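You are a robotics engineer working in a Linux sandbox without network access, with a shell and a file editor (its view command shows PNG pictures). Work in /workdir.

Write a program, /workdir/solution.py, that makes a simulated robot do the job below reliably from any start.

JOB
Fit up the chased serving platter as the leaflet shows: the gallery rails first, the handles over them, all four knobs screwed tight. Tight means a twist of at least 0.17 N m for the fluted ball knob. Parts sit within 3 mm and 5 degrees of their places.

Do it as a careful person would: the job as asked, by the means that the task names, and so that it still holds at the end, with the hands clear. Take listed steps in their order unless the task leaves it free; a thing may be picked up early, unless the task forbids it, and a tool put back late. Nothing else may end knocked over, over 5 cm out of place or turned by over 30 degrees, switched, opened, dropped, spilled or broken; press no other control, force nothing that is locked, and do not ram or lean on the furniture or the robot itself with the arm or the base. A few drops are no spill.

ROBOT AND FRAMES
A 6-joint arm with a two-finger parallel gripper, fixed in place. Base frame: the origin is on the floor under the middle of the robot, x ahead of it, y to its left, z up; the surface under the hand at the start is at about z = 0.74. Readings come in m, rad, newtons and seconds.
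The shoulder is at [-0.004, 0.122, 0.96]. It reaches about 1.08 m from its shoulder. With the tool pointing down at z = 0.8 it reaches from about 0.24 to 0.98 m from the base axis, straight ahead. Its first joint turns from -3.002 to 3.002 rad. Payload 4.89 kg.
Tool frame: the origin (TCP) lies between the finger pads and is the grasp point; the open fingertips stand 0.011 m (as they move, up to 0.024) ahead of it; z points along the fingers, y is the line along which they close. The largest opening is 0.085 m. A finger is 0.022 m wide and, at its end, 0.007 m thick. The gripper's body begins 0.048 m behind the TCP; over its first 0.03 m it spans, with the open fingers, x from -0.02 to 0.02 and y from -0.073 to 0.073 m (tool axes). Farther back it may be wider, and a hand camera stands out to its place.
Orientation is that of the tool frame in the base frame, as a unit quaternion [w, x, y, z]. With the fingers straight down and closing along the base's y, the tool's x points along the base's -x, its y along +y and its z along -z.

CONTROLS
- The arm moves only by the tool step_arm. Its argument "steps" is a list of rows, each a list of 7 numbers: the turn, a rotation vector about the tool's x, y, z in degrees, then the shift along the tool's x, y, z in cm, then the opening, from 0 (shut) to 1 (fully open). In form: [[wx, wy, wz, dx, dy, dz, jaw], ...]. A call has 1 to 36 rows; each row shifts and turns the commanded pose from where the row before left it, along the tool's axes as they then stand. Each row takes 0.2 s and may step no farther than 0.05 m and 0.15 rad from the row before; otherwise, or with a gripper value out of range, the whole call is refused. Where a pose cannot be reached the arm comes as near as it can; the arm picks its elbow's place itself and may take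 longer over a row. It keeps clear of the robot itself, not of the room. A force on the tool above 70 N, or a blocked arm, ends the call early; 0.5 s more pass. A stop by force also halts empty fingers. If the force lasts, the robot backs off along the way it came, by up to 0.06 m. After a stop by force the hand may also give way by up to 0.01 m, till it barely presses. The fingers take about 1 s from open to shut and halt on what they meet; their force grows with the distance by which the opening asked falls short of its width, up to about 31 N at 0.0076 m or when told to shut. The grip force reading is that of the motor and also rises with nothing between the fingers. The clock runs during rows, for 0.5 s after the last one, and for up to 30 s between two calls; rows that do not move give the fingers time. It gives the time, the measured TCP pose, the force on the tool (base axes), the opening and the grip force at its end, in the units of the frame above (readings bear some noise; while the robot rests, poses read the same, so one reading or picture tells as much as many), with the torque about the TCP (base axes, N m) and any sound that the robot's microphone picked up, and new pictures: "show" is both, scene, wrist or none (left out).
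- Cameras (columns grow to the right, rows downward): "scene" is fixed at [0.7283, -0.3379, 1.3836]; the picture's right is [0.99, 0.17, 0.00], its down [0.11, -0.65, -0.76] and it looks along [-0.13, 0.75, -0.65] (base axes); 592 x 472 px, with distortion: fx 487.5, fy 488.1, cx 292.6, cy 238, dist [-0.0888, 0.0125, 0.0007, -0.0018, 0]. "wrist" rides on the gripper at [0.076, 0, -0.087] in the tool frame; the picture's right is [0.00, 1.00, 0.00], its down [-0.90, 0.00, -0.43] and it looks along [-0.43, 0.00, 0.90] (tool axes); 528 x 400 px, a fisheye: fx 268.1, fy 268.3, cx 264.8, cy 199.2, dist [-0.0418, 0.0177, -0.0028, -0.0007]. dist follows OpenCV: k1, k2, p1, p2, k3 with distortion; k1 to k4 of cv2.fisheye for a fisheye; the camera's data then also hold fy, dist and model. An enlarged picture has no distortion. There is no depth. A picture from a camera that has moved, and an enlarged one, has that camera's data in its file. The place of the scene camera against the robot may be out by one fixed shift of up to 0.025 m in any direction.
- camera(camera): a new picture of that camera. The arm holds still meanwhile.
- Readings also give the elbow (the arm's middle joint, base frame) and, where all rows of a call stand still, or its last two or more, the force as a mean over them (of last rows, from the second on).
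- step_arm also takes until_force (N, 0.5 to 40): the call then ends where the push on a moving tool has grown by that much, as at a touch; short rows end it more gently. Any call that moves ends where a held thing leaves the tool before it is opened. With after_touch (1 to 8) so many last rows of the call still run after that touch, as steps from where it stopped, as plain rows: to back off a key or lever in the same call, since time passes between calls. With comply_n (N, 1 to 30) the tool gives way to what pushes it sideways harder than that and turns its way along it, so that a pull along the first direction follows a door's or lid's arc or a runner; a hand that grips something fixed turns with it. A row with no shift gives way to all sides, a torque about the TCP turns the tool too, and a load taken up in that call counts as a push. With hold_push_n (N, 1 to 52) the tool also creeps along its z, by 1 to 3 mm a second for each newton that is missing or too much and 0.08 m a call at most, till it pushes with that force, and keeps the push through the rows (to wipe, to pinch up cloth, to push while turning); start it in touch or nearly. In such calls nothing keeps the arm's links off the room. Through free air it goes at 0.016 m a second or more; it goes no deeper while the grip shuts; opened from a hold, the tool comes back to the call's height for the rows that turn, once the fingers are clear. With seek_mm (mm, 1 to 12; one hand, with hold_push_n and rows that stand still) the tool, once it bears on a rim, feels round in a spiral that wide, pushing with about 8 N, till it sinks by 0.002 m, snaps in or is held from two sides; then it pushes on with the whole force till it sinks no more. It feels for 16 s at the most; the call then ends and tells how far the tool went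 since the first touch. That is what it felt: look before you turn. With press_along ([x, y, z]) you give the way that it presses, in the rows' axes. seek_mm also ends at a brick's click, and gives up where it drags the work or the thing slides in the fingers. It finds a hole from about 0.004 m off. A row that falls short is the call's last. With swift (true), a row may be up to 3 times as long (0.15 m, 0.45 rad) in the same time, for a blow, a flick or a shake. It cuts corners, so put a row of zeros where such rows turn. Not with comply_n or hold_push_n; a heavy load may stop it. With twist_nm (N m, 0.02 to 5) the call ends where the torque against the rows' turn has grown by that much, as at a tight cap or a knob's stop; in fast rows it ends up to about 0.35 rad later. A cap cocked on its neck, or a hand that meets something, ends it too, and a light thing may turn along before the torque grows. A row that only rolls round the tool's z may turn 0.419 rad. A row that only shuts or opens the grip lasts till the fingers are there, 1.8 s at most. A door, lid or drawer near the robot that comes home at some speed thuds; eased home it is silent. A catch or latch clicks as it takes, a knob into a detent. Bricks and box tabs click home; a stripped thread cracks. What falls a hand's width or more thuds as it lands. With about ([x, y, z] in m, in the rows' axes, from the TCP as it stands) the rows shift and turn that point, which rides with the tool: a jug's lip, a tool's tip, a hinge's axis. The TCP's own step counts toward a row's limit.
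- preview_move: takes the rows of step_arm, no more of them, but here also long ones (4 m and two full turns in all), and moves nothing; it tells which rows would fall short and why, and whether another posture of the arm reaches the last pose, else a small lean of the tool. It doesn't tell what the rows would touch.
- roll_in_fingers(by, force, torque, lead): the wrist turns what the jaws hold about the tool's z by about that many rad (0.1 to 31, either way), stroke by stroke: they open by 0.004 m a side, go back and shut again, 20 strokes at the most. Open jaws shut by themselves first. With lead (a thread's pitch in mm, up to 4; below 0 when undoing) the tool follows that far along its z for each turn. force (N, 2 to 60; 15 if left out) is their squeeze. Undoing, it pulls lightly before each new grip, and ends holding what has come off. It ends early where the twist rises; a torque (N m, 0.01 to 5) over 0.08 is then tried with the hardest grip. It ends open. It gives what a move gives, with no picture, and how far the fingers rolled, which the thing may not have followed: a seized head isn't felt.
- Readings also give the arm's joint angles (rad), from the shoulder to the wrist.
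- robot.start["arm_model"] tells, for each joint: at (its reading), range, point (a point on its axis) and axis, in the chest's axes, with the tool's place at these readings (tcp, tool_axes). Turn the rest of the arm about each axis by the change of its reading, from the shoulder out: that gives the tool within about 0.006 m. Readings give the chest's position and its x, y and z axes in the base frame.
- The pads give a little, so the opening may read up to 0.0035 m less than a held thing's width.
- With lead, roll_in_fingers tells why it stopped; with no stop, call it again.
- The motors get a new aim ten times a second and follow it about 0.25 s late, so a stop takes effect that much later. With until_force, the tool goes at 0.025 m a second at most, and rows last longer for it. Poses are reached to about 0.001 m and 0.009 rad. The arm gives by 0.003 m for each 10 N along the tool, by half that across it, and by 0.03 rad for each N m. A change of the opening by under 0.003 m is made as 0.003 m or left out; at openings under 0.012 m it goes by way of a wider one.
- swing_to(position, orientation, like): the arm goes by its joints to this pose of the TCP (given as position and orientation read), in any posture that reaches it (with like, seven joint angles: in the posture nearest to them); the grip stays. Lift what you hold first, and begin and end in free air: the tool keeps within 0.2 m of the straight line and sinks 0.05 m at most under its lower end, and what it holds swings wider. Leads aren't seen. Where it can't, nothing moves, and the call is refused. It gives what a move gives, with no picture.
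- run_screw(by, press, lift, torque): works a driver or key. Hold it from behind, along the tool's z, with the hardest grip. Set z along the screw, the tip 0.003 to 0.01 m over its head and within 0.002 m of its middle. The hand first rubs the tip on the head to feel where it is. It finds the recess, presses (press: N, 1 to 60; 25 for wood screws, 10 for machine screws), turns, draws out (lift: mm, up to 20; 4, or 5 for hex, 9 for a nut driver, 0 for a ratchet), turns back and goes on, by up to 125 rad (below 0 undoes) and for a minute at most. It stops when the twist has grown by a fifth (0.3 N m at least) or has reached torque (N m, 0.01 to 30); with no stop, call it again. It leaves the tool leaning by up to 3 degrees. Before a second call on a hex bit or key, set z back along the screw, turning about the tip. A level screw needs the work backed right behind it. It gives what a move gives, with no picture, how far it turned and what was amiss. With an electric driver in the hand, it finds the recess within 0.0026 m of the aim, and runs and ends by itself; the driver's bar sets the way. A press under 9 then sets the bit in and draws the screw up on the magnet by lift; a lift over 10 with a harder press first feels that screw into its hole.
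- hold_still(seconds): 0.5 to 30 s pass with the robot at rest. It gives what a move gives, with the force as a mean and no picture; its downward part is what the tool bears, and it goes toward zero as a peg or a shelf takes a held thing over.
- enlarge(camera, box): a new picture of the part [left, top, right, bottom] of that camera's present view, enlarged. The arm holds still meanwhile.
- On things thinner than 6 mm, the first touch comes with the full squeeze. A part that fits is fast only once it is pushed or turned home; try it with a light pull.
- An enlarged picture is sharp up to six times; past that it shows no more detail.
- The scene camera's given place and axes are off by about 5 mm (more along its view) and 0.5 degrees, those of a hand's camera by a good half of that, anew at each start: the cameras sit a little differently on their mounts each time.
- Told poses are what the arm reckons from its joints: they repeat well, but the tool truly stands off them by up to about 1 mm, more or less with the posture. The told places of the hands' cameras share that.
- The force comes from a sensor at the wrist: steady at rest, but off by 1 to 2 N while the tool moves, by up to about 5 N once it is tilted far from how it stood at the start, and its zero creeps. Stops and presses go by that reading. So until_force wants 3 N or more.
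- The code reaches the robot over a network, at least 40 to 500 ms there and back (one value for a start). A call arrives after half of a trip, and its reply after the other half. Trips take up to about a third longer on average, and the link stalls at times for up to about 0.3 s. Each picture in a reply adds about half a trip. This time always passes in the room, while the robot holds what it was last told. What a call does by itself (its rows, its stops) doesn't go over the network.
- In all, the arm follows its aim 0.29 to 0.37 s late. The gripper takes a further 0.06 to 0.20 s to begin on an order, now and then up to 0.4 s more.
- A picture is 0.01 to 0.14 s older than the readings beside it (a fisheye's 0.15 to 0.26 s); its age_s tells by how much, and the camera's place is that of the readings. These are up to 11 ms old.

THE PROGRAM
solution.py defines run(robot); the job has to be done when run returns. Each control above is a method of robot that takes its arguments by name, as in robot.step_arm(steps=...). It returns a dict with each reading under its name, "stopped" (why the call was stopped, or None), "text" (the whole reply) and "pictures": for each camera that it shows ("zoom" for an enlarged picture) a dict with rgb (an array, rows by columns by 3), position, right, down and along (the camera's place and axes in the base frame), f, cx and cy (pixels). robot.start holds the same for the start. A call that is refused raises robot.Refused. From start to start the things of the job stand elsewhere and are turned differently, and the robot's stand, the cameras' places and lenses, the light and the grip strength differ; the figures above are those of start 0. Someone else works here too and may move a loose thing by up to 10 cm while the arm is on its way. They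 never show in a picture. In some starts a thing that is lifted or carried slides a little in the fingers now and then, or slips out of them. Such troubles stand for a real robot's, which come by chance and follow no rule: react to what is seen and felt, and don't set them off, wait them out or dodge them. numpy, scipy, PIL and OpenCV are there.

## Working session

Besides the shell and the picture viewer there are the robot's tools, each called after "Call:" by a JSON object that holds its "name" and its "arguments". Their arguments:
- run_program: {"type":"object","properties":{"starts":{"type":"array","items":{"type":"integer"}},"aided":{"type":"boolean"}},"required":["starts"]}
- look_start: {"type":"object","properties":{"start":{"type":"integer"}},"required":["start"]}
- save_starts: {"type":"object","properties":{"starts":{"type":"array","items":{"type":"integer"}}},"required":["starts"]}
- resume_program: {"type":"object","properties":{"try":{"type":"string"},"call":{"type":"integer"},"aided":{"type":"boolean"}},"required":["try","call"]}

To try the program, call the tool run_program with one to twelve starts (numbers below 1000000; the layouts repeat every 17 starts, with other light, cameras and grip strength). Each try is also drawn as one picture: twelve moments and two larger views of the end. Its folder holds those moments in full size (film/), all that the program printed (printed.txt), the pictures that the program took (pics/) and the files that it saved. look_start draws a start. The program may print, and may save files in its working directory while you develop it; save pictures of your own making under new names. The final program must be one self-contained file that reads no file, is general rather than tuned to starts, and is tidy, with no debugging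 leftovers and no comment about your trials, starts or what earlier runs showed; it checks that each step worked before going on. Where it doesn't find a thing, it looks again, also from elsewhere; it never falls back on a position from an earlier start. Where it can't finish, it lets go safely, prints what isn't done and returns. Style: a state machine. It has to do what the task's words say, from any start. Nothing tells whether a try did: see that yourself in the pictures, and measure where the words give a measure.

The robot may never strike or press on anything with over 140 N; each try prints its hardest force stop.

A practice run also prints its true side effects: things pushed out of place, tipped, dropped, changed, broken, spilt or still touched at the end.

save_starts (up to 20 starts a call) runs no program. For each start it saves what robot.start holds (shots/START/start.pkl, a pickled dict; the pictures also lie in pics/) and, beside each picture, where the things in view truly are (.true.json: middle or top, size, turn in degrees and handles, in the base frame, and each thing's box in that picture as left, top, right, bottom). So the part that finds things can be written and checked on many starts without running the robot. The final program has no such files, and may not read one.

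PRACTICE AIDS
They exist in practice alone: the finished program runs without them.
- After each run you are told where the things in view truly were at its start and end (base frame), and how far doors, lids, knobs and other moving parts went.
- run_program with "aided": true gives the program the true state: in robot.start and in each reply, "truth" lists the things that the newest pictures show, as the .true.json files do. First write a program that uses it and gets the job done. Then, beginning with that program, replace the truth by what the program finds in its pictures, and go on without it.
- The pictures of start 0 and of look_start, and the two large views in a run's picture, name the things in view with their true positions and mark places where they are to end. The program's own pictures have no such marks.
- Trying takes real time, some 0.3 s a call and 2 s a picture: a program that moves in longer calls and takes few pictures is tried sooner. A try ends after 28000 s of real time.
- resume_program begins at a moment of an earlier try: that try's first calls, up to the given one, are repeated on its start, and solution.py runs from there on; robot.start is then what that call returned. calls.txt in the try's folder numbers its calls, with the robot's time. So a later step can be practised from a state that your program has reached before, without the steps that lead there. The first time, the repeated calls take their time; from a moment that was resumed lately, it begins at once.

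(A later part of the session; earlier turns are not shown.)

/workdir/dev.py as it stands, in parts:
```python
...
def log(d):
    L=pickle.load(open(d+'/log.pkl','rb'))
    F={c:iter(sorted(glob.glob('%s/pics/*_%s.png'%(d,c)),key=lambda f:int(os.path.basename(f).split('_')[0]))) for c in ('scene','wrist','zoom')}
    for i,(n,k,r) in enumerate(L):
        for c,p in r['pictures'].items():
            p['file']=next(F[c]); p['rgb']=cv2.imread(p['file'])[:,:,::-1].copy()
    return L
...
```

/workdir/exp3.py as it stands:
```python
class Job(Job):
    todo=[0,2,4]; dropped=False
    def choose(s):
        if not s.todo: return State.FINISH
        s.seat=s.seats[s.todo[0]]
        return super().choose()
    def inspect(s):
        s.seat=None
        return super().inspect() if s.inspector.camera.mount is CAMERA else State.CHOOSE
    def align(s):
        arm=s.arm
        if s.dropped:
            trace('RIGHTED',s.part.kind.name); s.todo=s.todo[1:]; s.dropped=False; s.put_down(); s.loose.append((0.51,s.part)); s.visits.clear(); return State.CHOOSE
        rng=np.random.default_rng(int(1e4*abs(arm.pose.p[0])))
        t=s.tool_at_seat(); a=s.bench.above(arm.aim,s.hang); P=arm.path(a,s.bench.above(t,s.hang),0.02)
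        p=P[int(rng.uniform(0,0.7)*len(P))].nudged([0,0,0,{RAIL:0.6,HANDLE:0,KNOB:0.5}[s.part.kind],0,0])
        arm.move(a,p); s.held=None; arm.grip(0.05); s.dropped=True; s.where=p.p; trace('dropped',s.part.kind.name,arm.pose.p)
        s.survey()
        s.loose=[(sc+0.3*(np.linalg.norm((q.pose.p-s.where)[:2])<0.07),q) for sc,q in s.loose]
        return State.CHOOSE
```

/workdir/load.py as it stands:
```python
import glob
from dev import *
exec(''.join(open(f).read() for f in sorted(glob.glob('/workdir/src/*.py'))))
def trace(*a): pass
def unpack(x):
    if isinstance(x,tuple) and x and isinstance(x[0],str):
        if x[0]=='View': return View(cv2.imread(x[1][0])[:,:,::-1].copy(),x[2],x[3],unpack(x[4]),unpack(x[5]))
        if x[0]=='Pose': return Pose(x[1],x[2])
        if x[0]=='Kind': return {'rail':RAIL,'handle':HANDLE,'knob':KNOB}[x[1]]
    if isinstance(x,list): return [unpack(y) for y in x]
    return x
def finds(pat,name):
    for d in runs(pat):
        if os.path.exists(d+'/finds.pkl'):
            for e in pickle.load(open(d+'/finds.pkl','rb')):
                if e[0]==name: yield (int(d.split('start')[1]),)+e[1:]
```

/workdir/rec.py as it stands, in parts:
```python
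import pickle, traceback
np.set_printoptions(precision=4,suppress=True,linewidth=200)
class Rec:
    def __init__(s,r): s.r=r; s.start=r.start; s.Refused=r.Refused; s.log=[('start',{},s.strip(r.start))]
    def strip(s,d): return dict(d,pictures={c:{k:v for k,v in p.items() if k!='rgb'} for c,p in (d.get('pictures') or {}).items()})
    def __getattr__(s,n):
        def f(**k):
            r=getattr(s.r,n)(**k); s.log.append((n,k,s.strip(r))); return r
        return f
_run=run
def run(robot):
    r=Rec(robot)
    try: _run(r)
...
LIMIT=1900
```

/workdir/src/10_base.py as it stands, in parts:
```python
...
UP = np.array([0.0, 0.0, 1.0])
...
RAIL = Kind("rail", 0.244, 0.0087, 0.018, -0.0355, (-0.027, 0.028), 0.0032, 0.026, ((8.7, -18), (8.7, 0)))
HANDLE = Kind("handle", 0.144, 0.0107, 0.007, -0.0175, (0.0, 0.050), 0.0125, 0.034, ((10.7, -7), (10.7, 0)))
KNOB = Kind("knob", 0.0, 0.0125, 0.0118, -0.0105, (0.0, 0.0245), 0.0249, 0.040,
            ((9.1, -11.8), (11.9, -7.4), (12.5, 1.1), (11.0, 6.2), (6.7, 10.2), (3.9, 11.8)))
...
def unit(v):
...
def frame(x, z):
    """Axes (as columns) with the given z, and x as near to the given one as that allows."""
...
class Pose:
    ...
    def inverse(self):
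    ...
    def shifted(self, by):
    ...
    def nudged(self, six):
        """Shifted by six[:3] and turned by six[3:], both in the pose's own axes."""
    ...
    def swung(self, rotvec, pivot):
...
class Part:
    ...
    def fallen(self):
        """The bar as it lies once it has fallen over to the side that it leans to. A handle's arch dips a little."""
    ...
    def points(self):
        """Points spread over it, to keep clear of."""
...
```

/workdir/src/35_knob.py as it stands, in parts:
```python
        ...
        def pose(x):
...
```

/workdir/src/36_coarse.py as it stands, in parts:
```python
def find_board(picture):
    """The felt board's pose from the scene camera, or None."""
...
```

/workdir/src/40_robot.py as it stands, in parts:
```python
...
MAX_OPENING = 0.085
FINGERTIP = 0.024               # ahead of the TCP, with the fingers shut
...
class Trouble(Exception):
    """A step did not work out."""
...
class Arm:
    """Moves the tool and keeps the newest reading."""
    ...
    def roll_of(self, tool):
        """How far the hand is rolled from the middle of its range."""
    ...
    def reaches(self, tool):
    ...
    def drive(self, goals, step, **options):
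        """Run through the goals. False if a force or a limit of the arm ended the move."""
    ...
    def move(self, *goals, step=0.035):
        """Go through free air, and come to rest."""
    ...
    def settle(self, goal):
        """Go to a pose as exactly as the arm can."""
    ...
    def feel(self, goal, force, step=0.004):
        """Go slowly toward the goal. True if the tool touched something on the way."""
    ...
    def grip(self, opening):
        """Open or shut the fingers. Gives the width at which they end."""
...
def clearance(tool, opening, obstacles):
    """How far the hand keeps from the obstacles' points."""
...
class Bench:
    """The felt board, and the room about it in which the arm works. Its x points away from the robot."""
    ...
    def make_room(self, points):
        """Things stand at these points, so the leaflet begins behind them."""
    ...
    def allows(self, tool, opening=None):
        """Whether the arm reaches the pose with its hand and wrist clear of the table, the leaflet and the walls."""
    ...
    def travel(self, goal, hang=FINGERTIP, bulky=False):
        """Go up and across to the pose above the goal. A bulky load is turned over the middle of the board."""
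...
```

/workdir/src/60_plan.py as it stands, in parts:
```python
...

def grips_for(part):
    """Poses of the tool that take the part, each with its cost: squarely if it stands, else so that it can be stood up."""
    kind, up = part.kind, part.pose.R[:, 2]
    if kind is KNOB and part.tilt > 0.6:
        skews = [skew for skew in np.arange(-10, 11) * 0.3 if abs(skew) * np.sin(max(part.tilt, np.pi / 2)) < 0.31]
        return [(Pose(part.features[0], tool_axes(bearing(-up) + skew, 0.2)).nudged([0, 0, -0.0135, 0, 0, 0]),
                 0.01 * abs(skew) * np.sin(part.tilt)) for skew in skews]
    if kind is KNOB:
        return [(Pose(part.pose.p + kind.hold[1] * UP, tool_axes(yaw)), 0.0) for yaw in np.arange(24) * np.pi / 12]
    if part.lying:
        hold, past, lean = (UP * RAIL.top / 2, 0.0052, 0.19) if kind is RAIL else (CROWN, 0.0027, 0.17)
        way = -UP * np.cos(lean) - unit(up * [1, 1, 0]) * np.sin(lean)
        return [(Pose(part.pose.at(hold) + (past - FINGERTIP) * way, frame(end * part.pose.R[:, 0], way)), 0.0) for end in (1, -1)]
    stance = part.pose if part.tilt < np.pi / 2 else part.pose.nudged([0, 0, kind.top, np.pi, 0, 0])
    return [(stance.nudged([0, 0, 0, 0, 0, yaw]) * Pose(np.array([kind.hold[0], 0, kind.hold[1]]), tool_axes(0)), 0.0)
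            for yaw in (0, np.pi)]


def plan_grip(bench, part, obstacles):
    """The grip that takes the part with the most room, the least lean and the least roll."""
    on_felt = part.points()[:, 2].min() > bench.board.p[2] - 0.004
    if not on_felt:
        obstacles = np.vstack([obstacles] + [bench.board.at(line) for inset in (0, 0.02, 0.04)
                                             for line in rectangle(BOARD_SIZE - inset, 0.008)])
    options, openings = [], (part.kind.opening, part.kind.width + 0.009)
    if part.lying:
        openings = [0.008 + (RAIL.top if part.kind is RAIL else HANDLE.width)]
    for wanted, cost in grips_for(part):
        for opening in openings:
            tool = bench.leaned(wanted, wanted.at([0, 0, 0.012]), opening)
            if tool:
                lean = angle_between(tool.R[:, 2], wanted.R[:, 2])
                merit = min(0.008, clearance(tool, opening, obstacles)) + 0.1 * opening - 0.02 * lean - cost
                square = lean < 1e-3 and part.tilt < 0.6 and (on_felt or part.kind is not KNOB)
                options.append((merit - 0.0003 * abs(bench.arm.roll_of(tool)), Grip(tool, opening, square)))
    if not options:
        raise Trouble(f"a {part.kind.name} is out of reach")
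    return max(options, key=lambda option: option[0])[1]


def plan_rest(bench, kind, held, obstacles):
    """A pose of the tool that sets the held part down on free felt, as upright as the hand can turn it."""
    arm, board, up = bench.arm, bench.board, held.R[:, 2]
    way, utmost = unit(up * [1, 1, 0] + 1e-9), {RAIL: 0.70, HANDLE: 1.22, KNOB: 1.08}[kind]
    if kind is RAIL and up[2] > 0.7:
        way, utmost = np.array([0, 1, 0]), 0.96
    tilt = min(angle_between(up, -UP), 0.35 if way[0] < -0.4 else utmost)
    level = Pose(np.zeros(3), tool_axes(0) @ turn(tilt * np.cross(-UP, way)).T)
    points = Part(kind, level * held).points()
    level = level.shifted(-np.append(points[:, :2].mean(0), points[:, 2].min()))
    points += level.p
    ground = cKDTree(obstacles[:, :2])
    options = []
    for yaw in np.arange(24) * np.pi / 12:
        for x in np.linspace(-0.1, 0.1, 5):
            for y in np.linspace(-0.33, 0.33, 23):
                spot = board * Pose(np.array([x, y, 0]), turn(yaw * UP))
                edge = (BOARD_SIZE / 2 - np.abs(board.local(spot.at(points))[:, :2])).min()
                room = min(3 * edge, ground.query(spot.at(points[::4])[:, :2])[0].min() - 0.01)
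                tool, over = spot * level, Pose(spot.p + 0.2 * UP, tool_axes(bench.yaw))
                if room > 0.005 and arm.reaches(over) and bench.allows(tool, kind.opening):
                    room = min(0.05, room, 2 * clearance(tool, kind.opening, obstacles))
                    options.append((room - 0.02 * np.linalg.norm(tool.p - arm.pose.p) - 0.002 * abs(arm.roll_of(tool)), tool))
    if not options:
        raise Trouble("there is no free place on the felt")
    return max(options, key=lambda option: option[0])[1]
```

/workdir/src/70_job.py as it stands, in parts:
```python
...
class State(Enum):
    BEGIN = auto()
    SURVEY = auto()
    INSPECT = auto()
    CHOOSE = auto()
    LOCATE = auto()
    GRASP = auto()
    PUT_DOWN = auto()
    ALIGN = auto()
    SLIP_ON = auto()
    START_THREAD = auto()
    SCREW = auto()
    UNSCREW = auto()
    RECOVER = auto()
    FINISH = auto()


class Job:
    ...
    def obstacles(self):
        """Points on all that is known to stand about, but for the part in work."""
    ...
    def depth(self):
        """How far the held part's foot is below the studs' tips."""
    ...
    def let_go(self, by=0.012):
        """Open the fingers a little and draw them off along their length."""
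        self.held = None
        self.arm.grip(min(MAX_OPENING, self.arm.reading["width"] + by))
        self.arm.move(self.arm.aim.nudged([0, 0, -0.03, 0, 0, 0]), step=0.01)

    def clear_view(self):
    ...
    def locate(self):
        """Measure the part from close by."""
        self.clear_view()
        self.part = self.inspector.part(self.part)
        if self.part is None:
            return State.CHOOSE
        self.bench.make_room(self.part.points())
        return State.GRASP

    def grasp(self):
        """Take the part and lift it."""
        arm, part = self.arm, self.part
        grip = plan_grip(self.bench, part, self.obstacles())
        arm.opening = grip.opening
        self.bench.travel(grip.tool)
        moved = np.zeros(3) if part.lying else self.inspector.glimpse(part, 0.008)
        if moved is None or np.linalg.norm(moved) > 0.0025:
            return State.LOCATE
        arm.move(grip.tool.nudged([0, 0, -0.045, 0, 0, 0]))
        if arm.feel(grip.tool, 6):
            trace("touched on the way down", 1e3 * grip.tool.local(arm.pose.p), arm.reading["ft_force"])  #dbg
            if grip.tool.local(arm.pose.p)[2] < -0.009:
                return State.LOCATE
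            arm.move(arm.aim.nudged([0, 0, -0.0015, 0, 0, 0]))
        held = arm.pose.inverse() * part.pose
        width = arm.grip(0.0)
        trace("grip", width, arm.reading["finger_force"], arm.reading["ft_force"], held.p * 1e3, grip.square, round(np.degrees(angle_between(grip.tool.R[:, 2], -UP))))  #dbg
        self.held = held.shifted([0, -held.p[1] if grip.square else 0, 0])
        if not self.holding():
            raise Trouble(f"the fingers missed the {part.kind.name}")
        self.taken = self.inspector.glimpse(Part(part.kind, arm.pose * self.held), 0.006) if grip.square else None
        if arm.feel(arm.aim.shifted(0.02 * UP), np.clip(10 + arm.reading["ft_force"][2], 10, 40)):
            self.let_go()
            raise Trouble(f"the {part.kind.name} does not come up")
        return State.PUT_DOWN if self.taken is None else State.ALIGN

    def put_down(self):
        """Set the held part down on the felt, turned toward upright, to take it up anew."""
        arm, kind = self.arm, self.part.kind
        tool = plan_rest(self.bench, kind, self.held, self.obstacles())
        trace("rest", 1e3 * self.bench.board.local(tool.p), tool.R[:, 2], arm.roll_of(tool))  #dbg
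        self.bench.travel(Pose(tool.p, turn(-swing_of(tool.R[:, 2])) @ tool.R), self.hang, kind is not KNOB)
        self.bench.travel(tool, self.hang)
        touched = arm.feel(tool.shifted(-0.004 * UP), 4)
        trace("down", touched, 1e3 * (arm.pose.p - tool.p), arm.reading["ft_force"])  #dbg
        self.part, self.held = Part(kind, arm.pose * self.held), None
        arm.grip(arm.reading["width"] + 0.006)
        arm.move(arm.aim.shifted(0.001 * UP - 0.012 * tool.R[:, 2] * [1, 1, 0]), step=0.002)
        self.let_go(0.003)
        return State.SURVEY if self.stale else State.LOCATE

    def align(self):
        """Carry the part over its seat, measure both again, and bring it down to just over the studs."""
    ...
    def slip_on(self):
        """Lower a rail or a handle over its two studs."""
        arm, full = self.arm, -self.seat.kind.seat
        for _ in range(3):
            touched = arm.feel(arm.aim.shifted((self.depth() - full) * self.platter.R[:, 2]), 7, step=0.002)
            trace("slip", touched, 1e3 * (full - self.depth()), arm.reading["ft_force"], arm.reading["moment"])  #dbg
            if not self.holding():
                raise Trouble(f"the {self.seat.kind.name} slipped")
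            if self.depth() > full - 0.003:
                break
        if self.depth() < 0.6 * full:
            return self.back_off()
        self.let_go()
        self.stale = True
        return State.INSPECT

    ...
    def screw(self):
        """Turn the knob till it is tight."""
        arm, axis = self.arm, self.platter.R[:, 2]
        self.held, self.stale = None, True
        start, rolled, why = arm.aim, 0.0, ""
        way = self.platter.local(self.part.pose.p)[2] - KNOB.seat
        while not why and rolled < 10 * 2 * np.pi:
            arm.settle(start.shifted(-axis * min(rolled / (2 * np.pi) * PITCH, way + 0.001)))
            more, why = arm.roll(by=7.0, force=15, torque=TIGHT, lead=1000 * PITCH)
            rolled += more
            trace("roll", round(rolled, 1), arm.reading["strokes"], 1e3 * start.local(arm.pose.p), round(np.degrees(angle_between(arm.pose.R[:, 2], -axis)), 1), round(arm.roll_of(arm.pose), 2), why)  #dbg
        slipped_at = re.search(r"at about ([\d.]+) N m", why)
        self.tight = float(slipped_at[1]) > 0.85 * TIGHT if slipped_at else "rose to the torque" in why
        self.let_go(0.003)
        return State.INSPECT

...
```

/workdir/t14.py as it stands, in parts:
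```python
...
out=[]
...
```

```bash
cd /workdir && f=$(grep -l "^roll 53.7" runs/015_*/trace.txt); echo $f; grep -B26 -A3 "^roll 53.7" $f | cut -c1-150; for f in runs/015_*/trace.txt; do grep -H -B4 -A2 -E "^slip True (24|35|15.99|16|9)" $f | grep -v == | cut -c10-170; done
```

```text
runs/015_start74/trace.txt
glimpse (0.53, [-0.62, -0.02], np.float64(-0.2)) 0.0246
entry [-0.2   0.19  0.16] [-0.1  -0.2  -0.06] [-0.7, 0.2, 0.3]
== START_THREAD 694.1 282
  feel -1.0628 [-0.15 -0.36  0.06]
  feel 0.0421 [-0.03 -0.22  0.06]
  feel 1.438 [ 0.01 -0.65  0.18]
  feel 1.3368 [ 0.04 -0.71  0.2 ]
  feel 2.5283 [-0.03 -0.56  0.06]
  feel 3.7331 [ 0.04 -0.61  0.46]
  feel 4.7312 [-0.06 -0.89 -0.38]
  feel 4.7312 [ 0.54 -0.72 -3.  ]
  feel 4.734 [-1.2   1.95 -3.09]
  feel 4.8339 [-0.63  2.06 -5.37]
knob on (0, 0) 4.8339 [-0.11  0.28] [-0.64  0.  ] [ 0.   -0.02]
first turn 5.1763 None [-0.8, 2.4, 2.7] [0.07, -0.19, 0.03]
  pull -2.2537 5.1793
  pull 0.1901 5.1833
  pull 2.2035 5.1863
== SCREW 727.7 299
roll 7.0 4 [-1.19  0.19  0.43] 0.7 0.46 
roll 14.0 4 [-0.72  0.36  2.71] 0.2 0.47 
roll 21.0 4 [-0.89  0.28  3.52] 0.8 0.47 
roll 28.0 4 [-1.06 -0.1   4.34] 0.6 0.46 
roll 35.0 4 [-1.76 -0.33  7.07] 0.7 0.47 
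roll 42.0 6 [-0.83  0.23  8.53] 0.4 -3.06 
roll 49.0 4 [-0.04 -0.58  7.43] 0.3 0.51 
roll 53.7 4 [-0.24 -0.69  7.44] 0.4 0.47 the twist at the wrist rose to the torque asked for
== INSPECT 1107.6 319
platter 6 6 [0.6303 0.3744 0.7947] [1.62 1.57] 48.4448 None
on seat 2 [0.68, 0.47] [[-0.0, 0.2, 0.3]]
start68/trace.txt-check 2 [0.98, 0.89] [0.01 1.1  0.05] [ 0.   -0.01 -0.04]
start68/trace.txt-glimpse (0.9, [-0.89, 0.39], np.float64(-0.5)) 0.0031
start68/trace.txt-entry [-0.3   0.35 -0.44] [-0.13 -0.01  0.01] [0.7, -0.4, -1.7]
start68/trace.txt:slip True 24.2497 [1.7, -0.1, -1.7] [-0.07, 0.2, -0.01]
start68/trace.txt-slip False 0.094 [0.8, -0.1, -0.4] [0.05, -0.02, -0.01]
start71/trace.txt-check 2 [0.93, 0.95] [ 0.2   0.04 -0.09] [ 0.   -0.01 -0.02]
start71/trace.txt-glimpse (0.7, [0.12, 0.39], np.float64(-1.0)) 0.0125
start71/trace.txt-entry [0.55 0.78 0.7 ] [ 0.18 -0.03 -0.03] [0.5, -0.1, -1.4]
start71/trace.txt:slip True 15.9962 [-1.0, -1.9, -0.8] [0.07, -0.07, -0.01]
start71/trace.txt-slip True 15.1961 [-0.3, -0.3, -2.5] [-0.02, -0.01, 0.0]
start71/trace.txt-slip False 0.7943 [-0.7, -0.8, -0.8] [0.02, -0.01, 0.03]
start77/trace.txt-check 2 [0.97, 0.92] [-0.73 -0.52  0.06] [-0.   -0.01 -0.  ]
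start77/trace.txt-glimpse (0.81, [0.26, -2.03], np.float64(-1.4)) 0.0124
start77/trace.txt-entry [ 0.03 -0.29  0.2 ] [ 0.25  0.09 -0.29] [0.2, -0.9, -1.4]
start77/trace.txt:slip True 16.4044 [-0.4, 0.0, -0.4] [-0.07, 0.07, 0.08]
start77/trace.txt-slip False 1.5021 [-0.3, 0.8, 1.1] [0.17, -0.1, 0.01]
start83/trace.txt-check 2 [0.85, 0.93] [-0.15 -0.28 -0.06] [-0.    0.01 -0.01]
start83/trace.txt-glimpse (0.71, [-0.81, 0.96], np.float64(-2.6)) 0.003
start83/trace.txt-entry [-0.38 -0.04  0.24] [-0.27  0.07  0.12] [-0.5, 0.1, -1.1]
start83/trace.txt:slip True 9.286 [0.1, 0.2, -3.4] [-0.08, -0.24, 0.24]
start83/trace.txt-slip True 8.6884 [-0.7, 0.3, -1.8] [-0.03, -0.05, 0.21]
start83/trace.txt-slip False 0.9278 [0.8, 0.3, 2.0] [0.09, 0.14, 0.26]
start84/trace.txt-check 2 [0.99, 0.75] [ 0.21 -0.73 -0.03] [ 0.   -0.    0.03]
start84/trace.txt-glimpse (0.78, [0.01, 0.06], np.float64(-1.1)) 0.0032
start84/trace.txt-entry [0.7  0.06 0.11] [ 0.36 -0.11  0.02] [0.0, -0.4, -1.8]
start84/trace.txt:slip True 35.1291 [0.0, -0.3, -2.8] [0.01, 0.07, 0.04]
start84/trace.txt-slip False 1.9306 [-1.9, -1.7, 3.9] [0.27, -0.04, 0.06]
```

```bash
cd /workdir && python3 - <<'E'
import pickle,numpy as np,glob,re,collections
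np.set_printoptions(precision=2,suppress=True,linewidth=200)
L=pickle.load(open('runs/015_start74/log.pkl','rb'))
for i in range(299,319):
    n,k,r=L[i]
    if n.startswith('roll'):
        t=[x for x in r['truth'] if 'knob' in x['name']] if r.get('truth') else []
        print(i,r['clock'],r['position'],r['ft_force'],r['moment'],r['width'],r['joint angles'][-1],r['fingers rolled'],r['strokes'])
C=collections.Counter()
for f in glob.glob('runs/015_*/log.pkl'):
    for n,k,r in pickle.load(open(f,'rb')):
        for line in (r.get('text') or '').split('\n'):
            key=re.sub(r'[-\d.]+','#',line.split(':')[0])[:60]
            if 'sound' in line or 'heard' in line or 'mic' in line: key=line[:100]+' '+f.split('/')[1]
            C[key]+=1
for k,c in C.items():
    if c<400: print(c,k)
E
grep -m7 "^roll" runs/015_start69/trace.txt
```

```text
300 767.9 [0.4975, 0.3307, 0.8185] [-1.4, -0.3, 1.1] [0.02, -0.18, 0.02] 0.0359 -0.463 6.999 4
302 812.1 [0.4976, 0.3311, 0.8162] [-0.3, -0.4, 0.8] [0.03, -0.03, 0.01] 0.0371 -0.468 6.999 4
304 856.7 [0.4975, 0.3309, 0.8154] [-0.9, -0.4, 1.3] [0.05, -0.11, 0.0] 0.0371 -0.469 6.999 4
307 902.4 [0.4971, 0.3307, 0.8146] [-0.9, -0.8, 1.2] [0.12, -0.11, 0.01] 0.0374 -0.464 6.999 4
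309 946.6 [0.4968, 0.3299, 0.8119] [-1.1, -0.3, 0.3] [0.04, -0.13, 0.01] 0.0374 -0.468 6.999 4
311 1004.8 [0.4973, 0.3308, 0.8104] [-0.6, -0.6, 0.7] [0.07, -0.08, 0.0] 0.0374 3.058 6.999 6
314 1058.7 [0.4965, 0.3316, 0.8115] [-0.7, -0.5, 1.4] [0.05, -0.1, 0.0] 0.0371 -0.513 6.999 4
316 1103.9 [0.4964, 0.3314, 0.8115] [-1.2, -0.3, 1.3] [0.02, -0.14, 0.02] 0.0371 -0.469 4.712 4
60 stopped in row #
230 fingers rolled
230 strokes
38 stopped
15 out of reach, approached as far as the arm can
1 heard: thud 015_start75
roll 7.0 4 [ 1.13 -0.02  0.18] 0.5 0.38 
roll 14.0 4 [ 0.7  -0.05  3.29] 0.7 0.39 
roll 21.0 4 [1.48 0.69 3.75] 0.8 0.37 
roll 28.0 4 [ 0.64 -0.11  4.99] 0.6 0.38 
roll 35.0 4 [0.84 0.11 5.48] 1.1 0.38 
roll 36.1 3 [ 0.64 -0.    5.29] 0.6 -0.2 the twist at the wrist rose to the torque asked for
roll 7.0 4 [ 0.7538 -0.4444  1.0837] 0.7 0.36 
```

```bash
cd /workdir && python3 - <<'E'
def sub(f,a,b):
    s=open(f).read(); assert s.count(a)==1,(f,a,s.count(a)); open(f,'w').write(s.replace(a,b))
P='src/60_plan.py'; J='src/70_job.py'; R='src/40_robot.py'
sub(P,'(UP * RAIL.top / 2, 0.0052, 0.19)','(UP * RAIL.top / 2, 0.0055, 0.0)')
sub(P,'''def plan_rest(''','''def plan_roll(bench, rail, obstacles):
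    """Poses of the tool that pinch a lying rail by the edge of an eye and roll it past its tipping point, or None."""
    along, across, top = rail.pose.R.T
    up = across * np.sign(across[2])
    options = []
    for eye in rail.features - RAIL.top / 2 * top:
        for way in (along, -along):
            pinch = Pose(eye + (RAIL.rim - 0.0055 + FINGERTIP) * up, frame(way, -up))
            tools = [pinch.swung(angle * np.cross(top, up), rail.pose.p - RAIL.rim * up) for angle in np.linspace(0, 1.02, 9)]
            if all(bench.allows(tool, RAIL.opening) for tool in [*tools, drawn_back(tools[-1])]):
                room = min(clearance(tool, RAIL.opening, obstacles) for tool in tools)
                options += [(min(room, 0.02) - 0.001 * abs(bench.arm.roll_of(pinch)), tools)] * (room > 0.004)
    return max(options, key=lambda option: option[0])[1] if options else None


def plan_rest(''')
sub(P,'''    """A pose of the tool that sets the held part down on free felt, as upright as the hand can turn it."""
    arm, board, up = bench.arm, bench.board, held.R[:, 2]
    way, utmost = unit(up * [1, 1, 0] + 1e-9), {RAIL: 0.70, HANDLE: 1.22, KNOB: 1.08}[kind]
    if kind is RAIL and up[2] > 0.7:
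        way, utmost = np.array([0, 1, 0]), 0.96
''','''    """A pose of the tool that sets the held part down on free felt, as upright as the hand can turn it.

    A rail that is not held upright is laid on its side, where there is room to roll it over.
    """
    arm, board, up = bench.arm, bench.board, held.R[:, 2]
    if kind is RAIL and abs(up[1]) > 0.7:
        up = -held.R[:, 1] * np.sign(held.R[2, 1])
    way, utmost = unit(up * [1, 1, 0] + 1e-9), {RAIL: 0.96, HANDLE: 1.22, KNOB: 1.08}[kind]
    if kind is RAIL and up[2] > 0.7:
        way = np.array([0, 1, 0])
''')
sub(P,'''                if room > 0.005 and arm.reaches(over) and bench.allows(tool, kind.opening):
''','''                if room > 0.005 and arm.reaches(over) and arm.reaches(drawn_back(tool)) and bench.allows(tool, kind.opening):
''')
sub(P,'''    if not options:
        raise Trouble("there is no free place on the felt")
    return max(options, key=lambda option: option[0])[1]
''','''    for _, tool in sorted(options, key=lambda option: -option[0]):
        part = Part(kind, tool * held)
        if kind is not RAIL or part.tilt < 0.8 or plan_roll(bench, part.fallen(), obstacles):
            return tool
    raise Trouble("there is no free place on the felt")
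''')
sub(P,'''def grips_for(part):''','''def drawn_back(tool):
    """The pose from which the fingers go in to a part, and to which they come out."""
    return tool.nudged([0, 0, -0.045, 0, 0, 0])


def grips_for(part):''')
sub(J,'arm.move(grip.tool.nudged([0, 0, -0.045, 0, 0, 0]))','arm.move(drawn_back(grip.tool))')
sub(J,'''    GRASP = auto()
''','''    ROLL_OVER = auto()
    GRASP = auto()
''')
sub(J,'''        """Open the fingers a little and draw them off along their length."""
        self.held = None
        self.arm.grip(min(MAX_OPENING, self.arm.reading["width"] + by))
        self.arm.move(self.arm.aim.nudged([0, 0, -0.03, 0, 0, 0]), step=0.01)
''','''        """Open the fingers a little and draw them off along their length, as far as the arm can."""
        self.held = None
        self.arm.grip(min(MAX_OPENING, self.arm.reading["width"] + by))
        self.arm.drive([self.arm.aim.nudged([0, 0, -0.03, 0, 0, 0])] * 2, 0.01)

    def leave(self, play):
        """Leave the held part on the felt. A leaning hand slides away level, so that the part can settle."""
        arm = self.arm
        self.part, self.held = Part(self.part.kind, arm.pose * self.held), None
        arm.grip(arm.reading["width"] + play)
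        arm.move(arm.aim.shifted(0.001 * UP - 0.012 * arm.aim.R[:, 2] * [1, 1, 0]), step=0.002)
        self.let_go(0.003)
        return State.SURVEY if self.stale else State.LOCATE
''')
sub(J,'''        self.part, self.held = Part(kind, arm.pose * self.held), None
        arm.grip(arm.reading["width"] + 0.006)
        arm.move(arm.aim.shifted(0.001 * UP - 0.012 * tool.R[:, 2] * [1, 1, 0]), step=0.002)
        self.let_go(0.003)
        return State.SURVEY if self.stale else State.LOCATE

    def align''','''        return self.leave(0.006)

    def align''')
sub(J,'''        self.bench.make_room(self.part.points())
        return State.GRASP
''','''        self.bench.make_room(self.part.points())
        return State.ROLL_OVER if self.part.kind is RAIL and self.part.lying else State.GRASP

    def roll_over(self):
        """Roll a rail that lies on its side onto its foot. Without room for that, it is first taken elsewhere."""
        arm, tools = self.arm, plan_roll(self.bench, self.part, self.obstacles())
        if tools is None:
            return State.GRASP
        arm.opening = RAIL.top + 0.012
        self.bench.travel(tools[0])
        if arm.feel(tools[0], 6) or arm.grip(0.0) < RAIL.top - 0.005:
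            self.let_go()
            raise Trouble("the fingers missed the rail's eye")
        held = arm.pose.inverse() * self.part.pose
        trace("pinch", arm.reading["width"], arm.reading["ft_force"], 1e3 * (arm.pose.p - tools[0].p))  #dbg
        rolled = arm.drive([tool.shifted(0.001 * UP) for tool in tools], 0.01, until_force=20)
        trace("rolled", rolled, arm.reading["width"], arm.reading["ft_force"], 1e3 * (arm.pose.p - tools[-1].p))  #dbg
        touched = arm.feel(arm.aim.shifted(-0.002 * UP), 3)
        trace("down", touched, 1e3 * (arm.pose.p - tools[-1].p), arm.reading["ft_force"])  #dbg
        self.held = held
        return self.leave(0.004)
''')
sub(J,'way + 0.001)))','way - 0.002)))')
sub(J,'''        for _ in range(3):
            touched = arm.feel(arm.aim.shifted((self.depth() - full)''','''        for _ in range(5):
            touched = arm.feel(arm.aim.shifted((self.depth() - full)''')
E
grep -n "way - 0.002" -B5 -A3 src/70_job.py; cat build.py
```

```text
362-        arm, axis = self.arm, self.platter.R[:, 2]
363-        self.held, self.stale = None, True
364-        start, rolled, why = arm.aim, 0.0, ""
365-        way = self.platter.local(self.part.pose.p)[2] - KNOB.seat
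366-        while not why and rolled < 10 * 2 * np.pi:
367:            arm.settle(start.shifted(-axis * min(rolled / (2 * np.pi) * PITCH, way - 0.002)))
368-            more, why = arm.roll(by=7.0, force=15, torque=TIGHT, lead=1000 * PITCH)
369-            rolled += more
370-            trace("roll", round(rolled, 1), arm.reading["strokes"], 1e3 * start.local(arm.pose.p), round(np.degrees(angle_between(arm.pose.R[:, 2], -axis)), 1), round(arm.roll_of(arm.pose), 2), why)  #dbg
import glob,sys
s=''.join(open(f).read() for f in sorted(glob.glob('/workdir/src/*.py')))
if len(sys.argv)==1:
    s=''.join(l for l in s.splitlines(True) if not l.rstrip().endswith('#dbg'))
    s=s.replace('touched = arm.feel','arm.feel')
for t in sys.argv[1:]: s+='\n\n'+open(t).read()
open('/workdir/solution.py','w').write(s)
compile(s,'solution.py','exec'); print(len(s.splitlines()),'lines')
```

```bash
cd /workdir && sed -i 's/{RAIL:0.6,HANDLE:0,KNOB:0.5}/{RAIL:0.85,HANDLE:0,KNOB:0.5}/' exp3.py && sed -i 's/^LIMIT=.*/LIMIT=1100/' rec.py && python3 build.py exp3.py rec.py && cat > t24.py <<'E'
from load import *
class R: pass
L=log('runs/015_start78'); r=R(); r.start=L[0][2]
arm=Arm(r); bench=Bench(arm,find_board(L[0][2]['pictures']['scene']))
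rail=Part(RAIL,Pose(np.array([0.4092,0.511,0.7594]),frame(np.array([0.68,0.73,0]),np.array([-0.73,0.68,0]))))
t=plan_roll(bench,rail,np.array([[0.6,0.4,0.78]]))
for x in t: print(x.p,x.R[:,2],x.R[:,1])
import time
for held in (Pose(np.array([0,-0.009,0.019]),frame(np.array([1.,0,0]),np.array([0,1.,0]))),Pose(np.array([-0.027,0,0.0106]),np.eye(3))):
    t0=time.time(); tool=plan_rest(bench,RAIL,held,np.array([[0.6,0.4,0.78]])); p=Part(RAIL,tool*held); print(tool.p,tool.R[:,2],p.tilt,p.pose.p,time.time()-t0)
E
python3 t24.py
```

```text
1592 lines
[0.4858 0.6064 0.7866] [ 0.  0. -1.] [-0.7317  0.6816  0.    ]
[0.4892 0.6032 0.7875] [-0.093   0.0867 -0.9919] [-0.7258  0.6761  0.1272]
[0.4926 0.6    0.7877] [-0.1846  0.1719 -0.9677] [-0.7081  0.6596  0.2522]
[0.4961 0.5968 0.7874] [-0.2731  0.2544 -0.9277] [-0.6788  0.6323  0.3732]
[0.4994 0.5937 0.7864] [-0.3572  0.3327 -0.8727] [-0.6386  0.5949  0.4882]
[0.5027 0.5906 0.7849] [-0.4355  0.4057 -0.8036] [-0.588   0.5477  0.5952]
[0.5058 0.5877 0.7828] [-0.5067  0.472  -0.7214] [-0.5279  0.4917  0.6925]
[0.5087 0.5851 0.7802] [-0.5697  0.5307 -0.6275] [-0.4591  0.4277  0.7786]
[0.5113 0.5826 0.7772] [-0.6235  0.5808 -0.5234] [-0.383   0.3567  0.8521]
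[0.6193 0.3008 0.7774] [ 0.  0. -1.] 1.5707963267948966 [0.6219 0.2922 0.7584] 0.6338257789611816
[0.599  0.2138 0.7733] [ 0.1854  0.7979 -0.5735] 2.181592653589793 [0.6273 0.2161 0.7672] 0.5304827690124512
```

Call:
{"name": "run_program", "arguments": {"starts": [112,129,146,103,105,107,109,111,116,117], "aided": true}}

```text
start 112: the program ran to its end; ended at 681 s after 348 calls; force stops 0; side effects: none; picture: runs/016_start112/film.png
truly, at the start (base frame, m): chased serving platter middle [0.646, 0.389, 0.77], turned 50.0 degrees; pierced gallery rail middle [0.384, 0.286, 0.749], turned -39.0 degrees; arched scroll handle middle [0.356, 0.564, 0.775], turned -43.0 degrees; pierced gallery rail middle [0.703, 0.265, 0.759], turned 47.0 degrees; arched scroll handle middle [0.735, 0.208, 0.775], turned -43.0 degrees; fluted ball knob middle [0.232, 0.602, 0.762], turned -34.0 degrees; fluted ball knob middle [0.514, 0.51, 0.762], turned -85.0 degrees; fluted ball knob middle [0.729, 0.047, 0.762], turned 88.0 degrees; fluted ball knob middle [0.669, 0.102, 0.762], turned 100.0 degrees; green felt board middle [0.545, 0.386, 0.745], turned -43.0 degrees
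truly, at the end (base frame, m): chased serving platter middle [0.646, 0.389, 0.77], turned 50.0 degrees; pierced gallery rail middle [0.416, 0.508, 0.759], turned 47.0 degrees; arched scroll handle middle [0.356, 0.564, 0.775], turned -43.0 degrees; pierced gallery rail middle [0.704, 0.265, 0.759], turned 47.0 degrees; arched scroll handle middle [0.801, 0.218, 0.775], turned -58.0 degrees; fluted ball knob middle [0.232, 0.602, 0.762], turned -34.0 degrees; fluted ball knob middle [0.407, 0.325, 0.762], turned -22.0 degrees; fluted ball knob middle [0.729, 0.047, 0.762], turned 88.0 degrees; fluted ball knob middle [0.677, 0.127, 0.762], turned 103.0 degrees; green felt board middle [0.545, 0.386, 0.745], turned -43.0 degrees
Not fitted: 2 x rail, 2 x handle, 4 x knob
Last trouble: something was not found, or did not go on

start 129: the program ran to its end; ended at 540 s after 292 calls; force stops 0; side effects: none; picture: runs/016_start129/film.png
truly, at the start (base frame, m): chased serving platter middle [0.646, 0.389, 0.77], turned 50.0 degrees; pierced gallery rail middle [0.384, 0.286, 0.749], turned -39.0 degrees; arched scroll handle middle [0.356, 0.564, 0.775], turned -43.0 degrees; pierced gallery rail middle [0.703, 0.265, 0.759], turned 47.0 degrees; arched scroll handle middle [0.735, 0.208, 0.775], turned -43.0 degrees; fluted ball knob middle [0.232, 0.602, 0.762], turned -34.0 degrees; fluted ball knob middle [0.514, 0.51, 0.762], turned -85.0 degrees; fluted ball knob middle [0.729, 0.047, 0.762], turned 88.0 degrees; fluted ball knob middle [0.669, 0.102, 0.762], turned 100.0 degrees
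truly, at the end (base frame, m): chased serving platter middle [0.646, 0.389, 0.77], turned 50.0 degrees; pierced gallery rail middle [0.308, 0.613, 0.759], turned 47.0 degrees; arched scroll handle middle [0.396, 0.531, 0.775], turned -43.0 degrees; pierced gallery rail middle [0.666, 0.292, 0.771], turned 95.0 degrees; arched scroll handle middle [0.735, 0.208, 0.775], turned -43.0 degrees; fluted ball knob middle [0.232, 0.602, 0.762], turned -34.0 degrees; fluted ball knob middle [0.528, 0.542, 0.762], turned -16.0 degrees; fluted ball knob middle [0.729, 0.047, 0.762], turned 88.0 degrees; fluted ball knob middle [0.669, 0.102, 0.762], turned 100.0 degrees; green felt board middle [0.545, 0.386, 0.745], turned -43.0 degrees
Not fitted: 2 x rail, 2 x handle, 4 x knob
Last trouble: something was not found, or did not go on

start 146: the program ran to its end; ended at 928 s after 455 calls; force stops 0; side effects: none; picture: runs/016_start146/film.png
truly, at the start (base frame, m): chased serving platter middle [0.646, 0.389, 0.77], turned 50.0 degrees; pierced gallery rail middle [0.384, 0.286, 0.749], turned -39.0 degrees; arched scroll handle middle [0.356, 0.564, 0.775], turned -43.0 degrees; pierced gallery rail middle [0.703, 0.265, 0.759], turned 47.0 degrees; arched scroll handle middle [0.735, 0.208, 0.775], turned -43.0 degrees; fluted ball knob middle [0.232, 0.602, 0.762], turned -34.0 degrees; fluted ball knob middle [0.514, 0.51, 0.762], turned -85.0 degrees; fluted ball knob middle [0.729, 0.047, 0.762], turned 88.0 degrees; fluted ball knob middle [0.669, 0.102, 0.762], turned 100.0 degrees; green felt board middle [0.545, 0.386, 0.745], turned -43.0 degrees
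truly, at the end (base frame, m): chased serving platter middle [0.647, 0.389, 0.77], turned 50.0 degrees; pierced gallery rail middle [0.555, 0.431, 0.76], turned 52.0 degrees; arched scroll handle middle [0.356, 0.564, 0.775], turned -43.0 degrees; pierced gallery rail middle [0.415, 0.509, 0.759], turned 47.0 degrees; arched scroll handle middle [0.766, 0.18, 0.775], turned -88.0 degrees; fluted ball knob middle [0.232, 0.602, 0.762], turned -34.0 degrees; fluted ball knob middle [0.496, 0.459, 0.762], turned -71.0 degrees; fluted ball knob middle [0.729, 0.047, 0.762], turned 88.0 degrees; fluted ball knob middle [0.79, 0.293, 0.762], turned 89.0 degrees; green felt board middle [0.545, 0.386, 0.745], turned -43.0 degrees
Not fitted: 2 x rail, 2 x handle, 4 x knob
Last trouble: stopped in row 6: the held thing left the tool; the commanded pose is now the measured one

start 103: the program ran to its end; ended at 849 s after 407 calls; force stops 0; side effects: none; picture: runs/016_start103/film.png
truly, at the start (base frame, m): chased serving platter middle [0.628, 0.409, 0.77], turned -145.0 degrees; pierced gallery rail middle [0.45, 0.481, 0.759], turned 43.0 degrees; arched scroll handle middle [0.405, 0.528, 0.775], turned -47.0 degrees; pierced gallery rail middle [0.7, 0.178, 0.759], turned -146.0 degrees; arched scroll handle middle [0.79, -0.006, 0.765], turned -47.0 degrees; fluted ball knob middle [0.373, 0.653, 0.762], turned -175.0 degrees; fluted ball knob middle [0.378, 0.353, 0.762], turned -150.0 degrees; fluted ball knob middle [0.845, 0.277, 0.762], turned 66.0 degrees; fluted ball knob middle [0.593, 0.156, 0.762], turned 126.0 degrees; green felt board middle [0.583, 0.338, 0.745], turned -47.0 degrees
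truly, at the end (base frame, m): chased serving platter middle [0.628, 0.409, 0.77], turned -145.0 degrees; pierced gallery rail middle [0.791, 0.119, 0.759], turned -151.0 degrees; arched scroll handle middle [0.474, 0.521, 0.775], turned -46.0 degrees; pierced gallery rail middle [0.7, 0.177, 0.759], turned -146.0 degrees; arched scroll handle middle [0.79, -0.006, 0.765], turned -47.0 degrees; fluted ball knob middle [0.373, 0.653, 0.762], turned -175.0 degrees; fluted ball knob middle [0.386, 0.397, 0.762], turned -137.0 degrees; fluted ball knob middle [0.845, 0.277, 0.762], turned 66.0 degrees; fluted ball knob middle [0.607, 0.131, 0.762], turned 142.0 degrees; green felt board middle [0.583, 0.338, 0.745], turned -47.0 degrees
Not fitted: 2 x rail, 2 x handle, 4 x knob
Last trouble: the fingers missed the rail's eye

start 105: the program ran to its end; ended at 765 s after 366 calls; force stops 0; side effects: st nut2 on the floor; picture: runs/016_start105/film.png
truly, at the start (base frame, m): chased serving platter middle [0.674, 0.364, 0.775], turned -47.0 degrees; pierced gallery rail middle [0.526, 0.492, 0.759], turned 43.0 degrees; arched scroll handle middle [0.481, 0.539, 0.775], turned -47.0 degrees; pierced gallery rail middle [0.768, 0.106, 0.759], turned -163.0 degrees; arched scroll handle middle [0.6, 0.212, 0.775], turned 74.0 degrees; fluted ball knob middle [0.303, 0.617, 0.752], turned 39.0 degrees; fluted ball knob middle [0.419, 0.625, 0.762], turned 53.0 degrees; fluted ball knob middle [0.817, -0.008, 0.762], turned 23.0 degrees; fluted ball knob middle [0.858, 0.052, 0.762], turned -103.0 degrees
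truly, at the end (base frame, m): chased serving platter middle [0.674, 0.364, 0.775], turned -47.0 degrees; pierced gallery rail middle [0.802, 0.196, 0.759], turned 29.0 degrees; arched scroll handle middle [0.489, 0.601, 0.775], turned -31.0 degrees; pierced gallery rail middle [0.768, 0.106, 0.759], turned -163.0 degrees; arched scroll handle middle [0.473, 0.476, 0.775], turned 136.0 degrees; fluted ball knob middle [0.303, 0.617, 0.752], turned 39.0 degrees; fluted ball knob middle [0.359, 0.52, 0.762], turned 52.0 degrees; fluted ball knob middle [0.908, 0.01, 0.752], turned -155.0 degrees; green felt board middle [0.659, 0.35, 0.745], turned -47.0 degrees
Not fitted: 2 x rail, 2 x handle, 4 x knob
Last trouble: stopped in row 6: the held thing left the tool; the commanded pose is now the measured one

start 107: the program ran to its end; ended at 616 s after 330 calls; force stops 0; side effects: none; picture: runs/016_start107/film.png
truly, at the start (base frame, m): chased serving platter middle [0.58, 0.332, 0.775], turned -8.0 degrees; pierced gallery rail middle [0.414, 0.449, 0.759], turned 46.0 degrees; arched scroll handle middle [0.367, 0.494, 0.775], turned -44.0 degrees; pierced gallery rail middle [0.692, 0.176, 0.759], turned 46.0 degrees; arched scroll handle middle [0.689, 0.052, 0.775], turned 175.0 degrees; fluted ball knob middle [0.234, 0.455, 0.762], turned -9.0 degrees; fluted ball knob middle [0.293, 0.57, 0.762], turned 158.0 degrees; fluted ball knob middle [0.835, 0.074, 0.762], turned 31.0 degrees; fluted ball knob middle [0.895, 0.139, 0.762], turned 152.0 degrees; green felt board middle [0.553, 0.312, 0.745], turned -44.0 degrees
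truly, at the end (base frame, m): chased serving platter middle [0.58, 0.332, 0.775], turned -8.0 degrees; pierced gallery rail middle [0.449, 0.395, 0.773], turned 41.0 degrees; arched scroll handle middle [0.386, 0.561, 0.759], turned 152.0 degrees; pierced gallery rail middle [0.683, 0.181, 0.759], turned 1.0 degrees; arched scroll handle middle [0.678, 0.054, 0.775], turned -119.0 degrees; fluted ball knob middle [0.361, 0.338, 0.762], turned -14.0 degrees; fluted ball knob middle [0.293, 0.57, 0.762], turned 158.0 degrees; fluted ball knob middle [0.835, 0.074, 0.762], turned 31.0 degrees; fluted ball knob middle [0.769, 0.102, 0.762], turned 123.0 degrees; green felt board middle [0.553, 0.312, 0.745], turned -44.0 degrees
Not fitted: 2 x rail, 2 x handle, 4 x knob
Last trouble: something was not found, or did not go on

start 109: the program ran to its end; ended at 530 s after 302 calls; force stops 0; side effects: none; picture: runs/016_start109/film.png
truly, at the start (base frame, m): chased serving platter middle [0.608, 0.451, 0.775], turned -104.0 degrees; pierced gallery rail middle [0.43, 0.533, 0.759], turned 49.0 degrees; arched scroll handle middle [0.381, 0.575, 0.775], turned -41.0 degrees; pierced gallery rail middle [0.725, 0.278, 0.759], turned 49.0 degrees; arched scroll handle middle [0.916, 0.23, 0.775], turned -38.0 degrees; fluted ball knob middle [0.251, 0.526, 0.762], turned -20.0 degrees; fluted ball knob middle [0.415, 0.678, 0.762], turned -118.0 degrees; fluted ball knob middle [0.792, 0.109, 0.762], turned -112.0 degrees; fluted ball knob middle [0.773, 0.246, 0.762], turned 61.0 degrees
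truly, at the end (base frame, m): chased serving platter middle [0.608, 0.451, 0.775], turned -104.0 degrees; pierced gallery rail middle [0.442, 0.522, 0.759], turned 64.0 degrees; arched scroll handle middle [0.367, 0.525, 0.775], turned -25.0 degrees; pierced gallery rail middle [0.627, 0.393, 0.773], turned 71.0 degrees; arched scroll handle middle [0.733, 0.266, 0.775], turned -85.0 degrees; fluted ball knob middle [0.336, 0.504, 0.762], turned 110.0 degrees; fluted ball knob middle [0.418, 0.676, 0.762], turned -114.0 degrees; fluted ball knob middle [0.792, 0.109, 0.762], turned -112.0 degrees; fluted ball knob middle [0.773, 0.246, 0.762], turned 61.0 degrees; green felt board middle [0.578, 0.405, 0.745], turned -41.0 degrees
Not fitted: 2 x rail, 2 x handle, 4 x knob
Last trouble: something was not found, or did not go on

start 111: the program ran to its end; ended at 612 s after 361 calls; force stops 0; side effects: none; picture: runs/016_start111/film.png
truly, at the start (base frame, m): chased serving platter middle [0.611, 0.495, 0.775], turned -47.0 degrees; pierced gallery rail middle [0.408, 0.583, 0.759], turned 49.0 degrees; arched scroll handle middle [0.41, 0.676, 0.775], turned 126.0 degrees; pierced gallery rail middle [0.73, 0.339, 0.759], turned 43.0 degrees; arched scroll handle middle [0.776, 0.185, 0.775], turned 26.0 degrees; fluted ball knob middle [0.427, 0.809, 0.762], turned -102.0 degrees; fluted ball knob middle [0.412, 0.754, 0.762], turned -47.0 degrees; fluted ball knob middle [0.664, 0.206, 0.762], turned 131.0 degrees; fluted ball knob middle [0.764, 0.317, 0.762], turned 69.0 degrees; green felt board middle [0.597, 0.482, 0.745], turned -47.0 degrees
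truly, at the end (base frame, m): chased serving platter middle [0.611, 0.495, 0.775], turned -47.0 degrees; pierced gallery rail middle [0.448, 0.53, 0.771], turned 36.0 degrees; arched scroll handle middle [0.436, 0.66, 0.775], turned 132.0 degrees; pierced gallery rail middle [0.728, 0.377, 0.759], turned -137.0 degrees; arched scroll handle middle [0.763, 0.282, 0.759], turned -113.0 degrees; fluted ball knob middle [0.427, 0.809, 0.762], turned -102.0 degrees; fluted ball knob middle [0.412, 0.754, 0.762], turned -47.0 degrees; fluted ball knob middle [0.664, 0.206, 0.762], turned 131.0 degrees; fluted ball knob middle [0.766, 0.321, 0.762], turned 69.0 degrees; green felt board middle [0.597, 0.482, 0.745], turned -47.0 degrees; leaflet middle [0.775, 0.722, 0.873], turned -46.0 degrees
Not fitted: 2 x rail, 2 x handle, 4 x knob
Last trouble: something was not found, or did not go on

start 116: the program ran to its end; ended at 385 s after 206 calls; force stops 0; side effects: st rail0 is still touched; picture: runs/016_start116/film.png
truly, at the start (base frame, m): chased serving platter middle [0.599, 0.513, 0.775], turned -134.0 degrees; pierced gallery rail middle [0.502, 0.657, 0.759], turned 45.0 degrees; arched scroll handle middle [0.325, 0.702, 0.775], turned 177.0 degrees; pierced gallery rail middle [0.518, 0.33, 0.759], turned 125.0 degrees; arched scroll handle middle [0.873, 0.31, 0.775], turned -55.0 degrees; fluted ball knob middle [0.426, 0.805, 0.762], turned -157.0 degrees; fluted ball knob middle [0.378, 0.517, 0.762], turned -19.0 degrees; fluted ball knob middle [0.621, 0.357, 0.762], turned -178.0 degrees; fluted ball knob middle [0.827, 0.183, 0.752], turned 113.0 degrees; green felt board middle [0.574, 0.487, 0.745], turned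 -48.0 degrees
truly, at the end (base frame, m): chased serving platter middle [0.599, 0.513, 0.775], turned -134.0 degrees; pierced gallery rail middle [0.498, 0.419, 0.978], turned -138.0 degrees; arched scroll handle middle [0.325, 0.702, 0.775], turned 177.0 degrees; pierced gallery rail middle [0.518, 0.33, 0.759], turned 125.0 degrees; arched scroll handle middle [0.873, 0.31, 0.775], turned -55.0 degrees; fluted ball knob middle [0.426, 0.805, 0.762], turned -157.0 degrees; fluted ball knob middle [0.378, 0.517, 0.762], turned -19.0 degrees; fluted ball knob middle [0.621, 0.357, 0.762], turned -178.0 degrees; fluted ball knob middle [0.827, 0.183, 0.752], turned 113.0 degrees; green felt board middle [0.574, 0.487, 0.745], turned -48.0 degrees
Not fitted: 2 x rail, 2 x handle, 4 x knob
Last trouble: there is no free place on the felt

start 117: the program ran to its end; ended at 478 s after 271 calls; force stops 0; side effects: none; picture: runs/016_start117/film.png
truly, at the start (base frame, m): chased serving platter middle [0.664, 0.306, 0.775], turned -24.0 degrees; pierced gallery rail middle [0.481, 0.394, 0.759], turned 42.0 degrees; arched scroll handle middle [0.363, 0.469, 0.775], turned 43.0 degrees; pierced gallery rail middle [0.726, 0.095, 0.759], turned 42.0 degrees; arched scroll handle middle [0.747, -0.072, 0.775], turned 51.0 degrees; fluted ball knob middle [0.471, 0.552, 0.762], turned -67.0 degrees; fluted ball knob middle [0.423, 0.252, 0.762], turned -65.0 degrees; fluted ball knob middle [0.621, 0.05, 0.762], turned -45.0 degrees; fluted ball knob middle [0.981, -0.01, 0.752], turned 83.0 degrees; green felt board middle [0.611, 0.248, 0.745], turned -48.0 degrees
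truly, at the end (base frame, m): chased serving platter middle [0.664, 0.306, 0.775], turned -24.0 degrees; pierced gallery rail middle [0.576, 0.218, 0.759], turned -19.0 degrees; arched scroll handle middle [0.49, 0.462, 0.775], turned 132.0 degrees; pierced gallery rail middle [0.73, 0.111, 0.759], turned -18.0 degrees; arched scroll handle middle [0.747, -0.072, 0.775], turned 51.0 degrees; fluted ball knob middle [0.466, 0.557, 0.762], turned -70.0 degrees; fluted ball knob middle [0.423, 0.252, 0.762], turned -65.0 degrees; fluted ball knob middle [0.57, 0.135, 0.762], turned 139.0 degrees; fluted ball knob middle [0.981, -0.01, 0.752], turned 83.0 degrees; green felt board middle [0.611, 0.248, 0.745], turned -48.0 degrees
Not fitted: 2 x rail, 2 x handle, 4 x knob
Last trouble: something was not found, or did not go on
```

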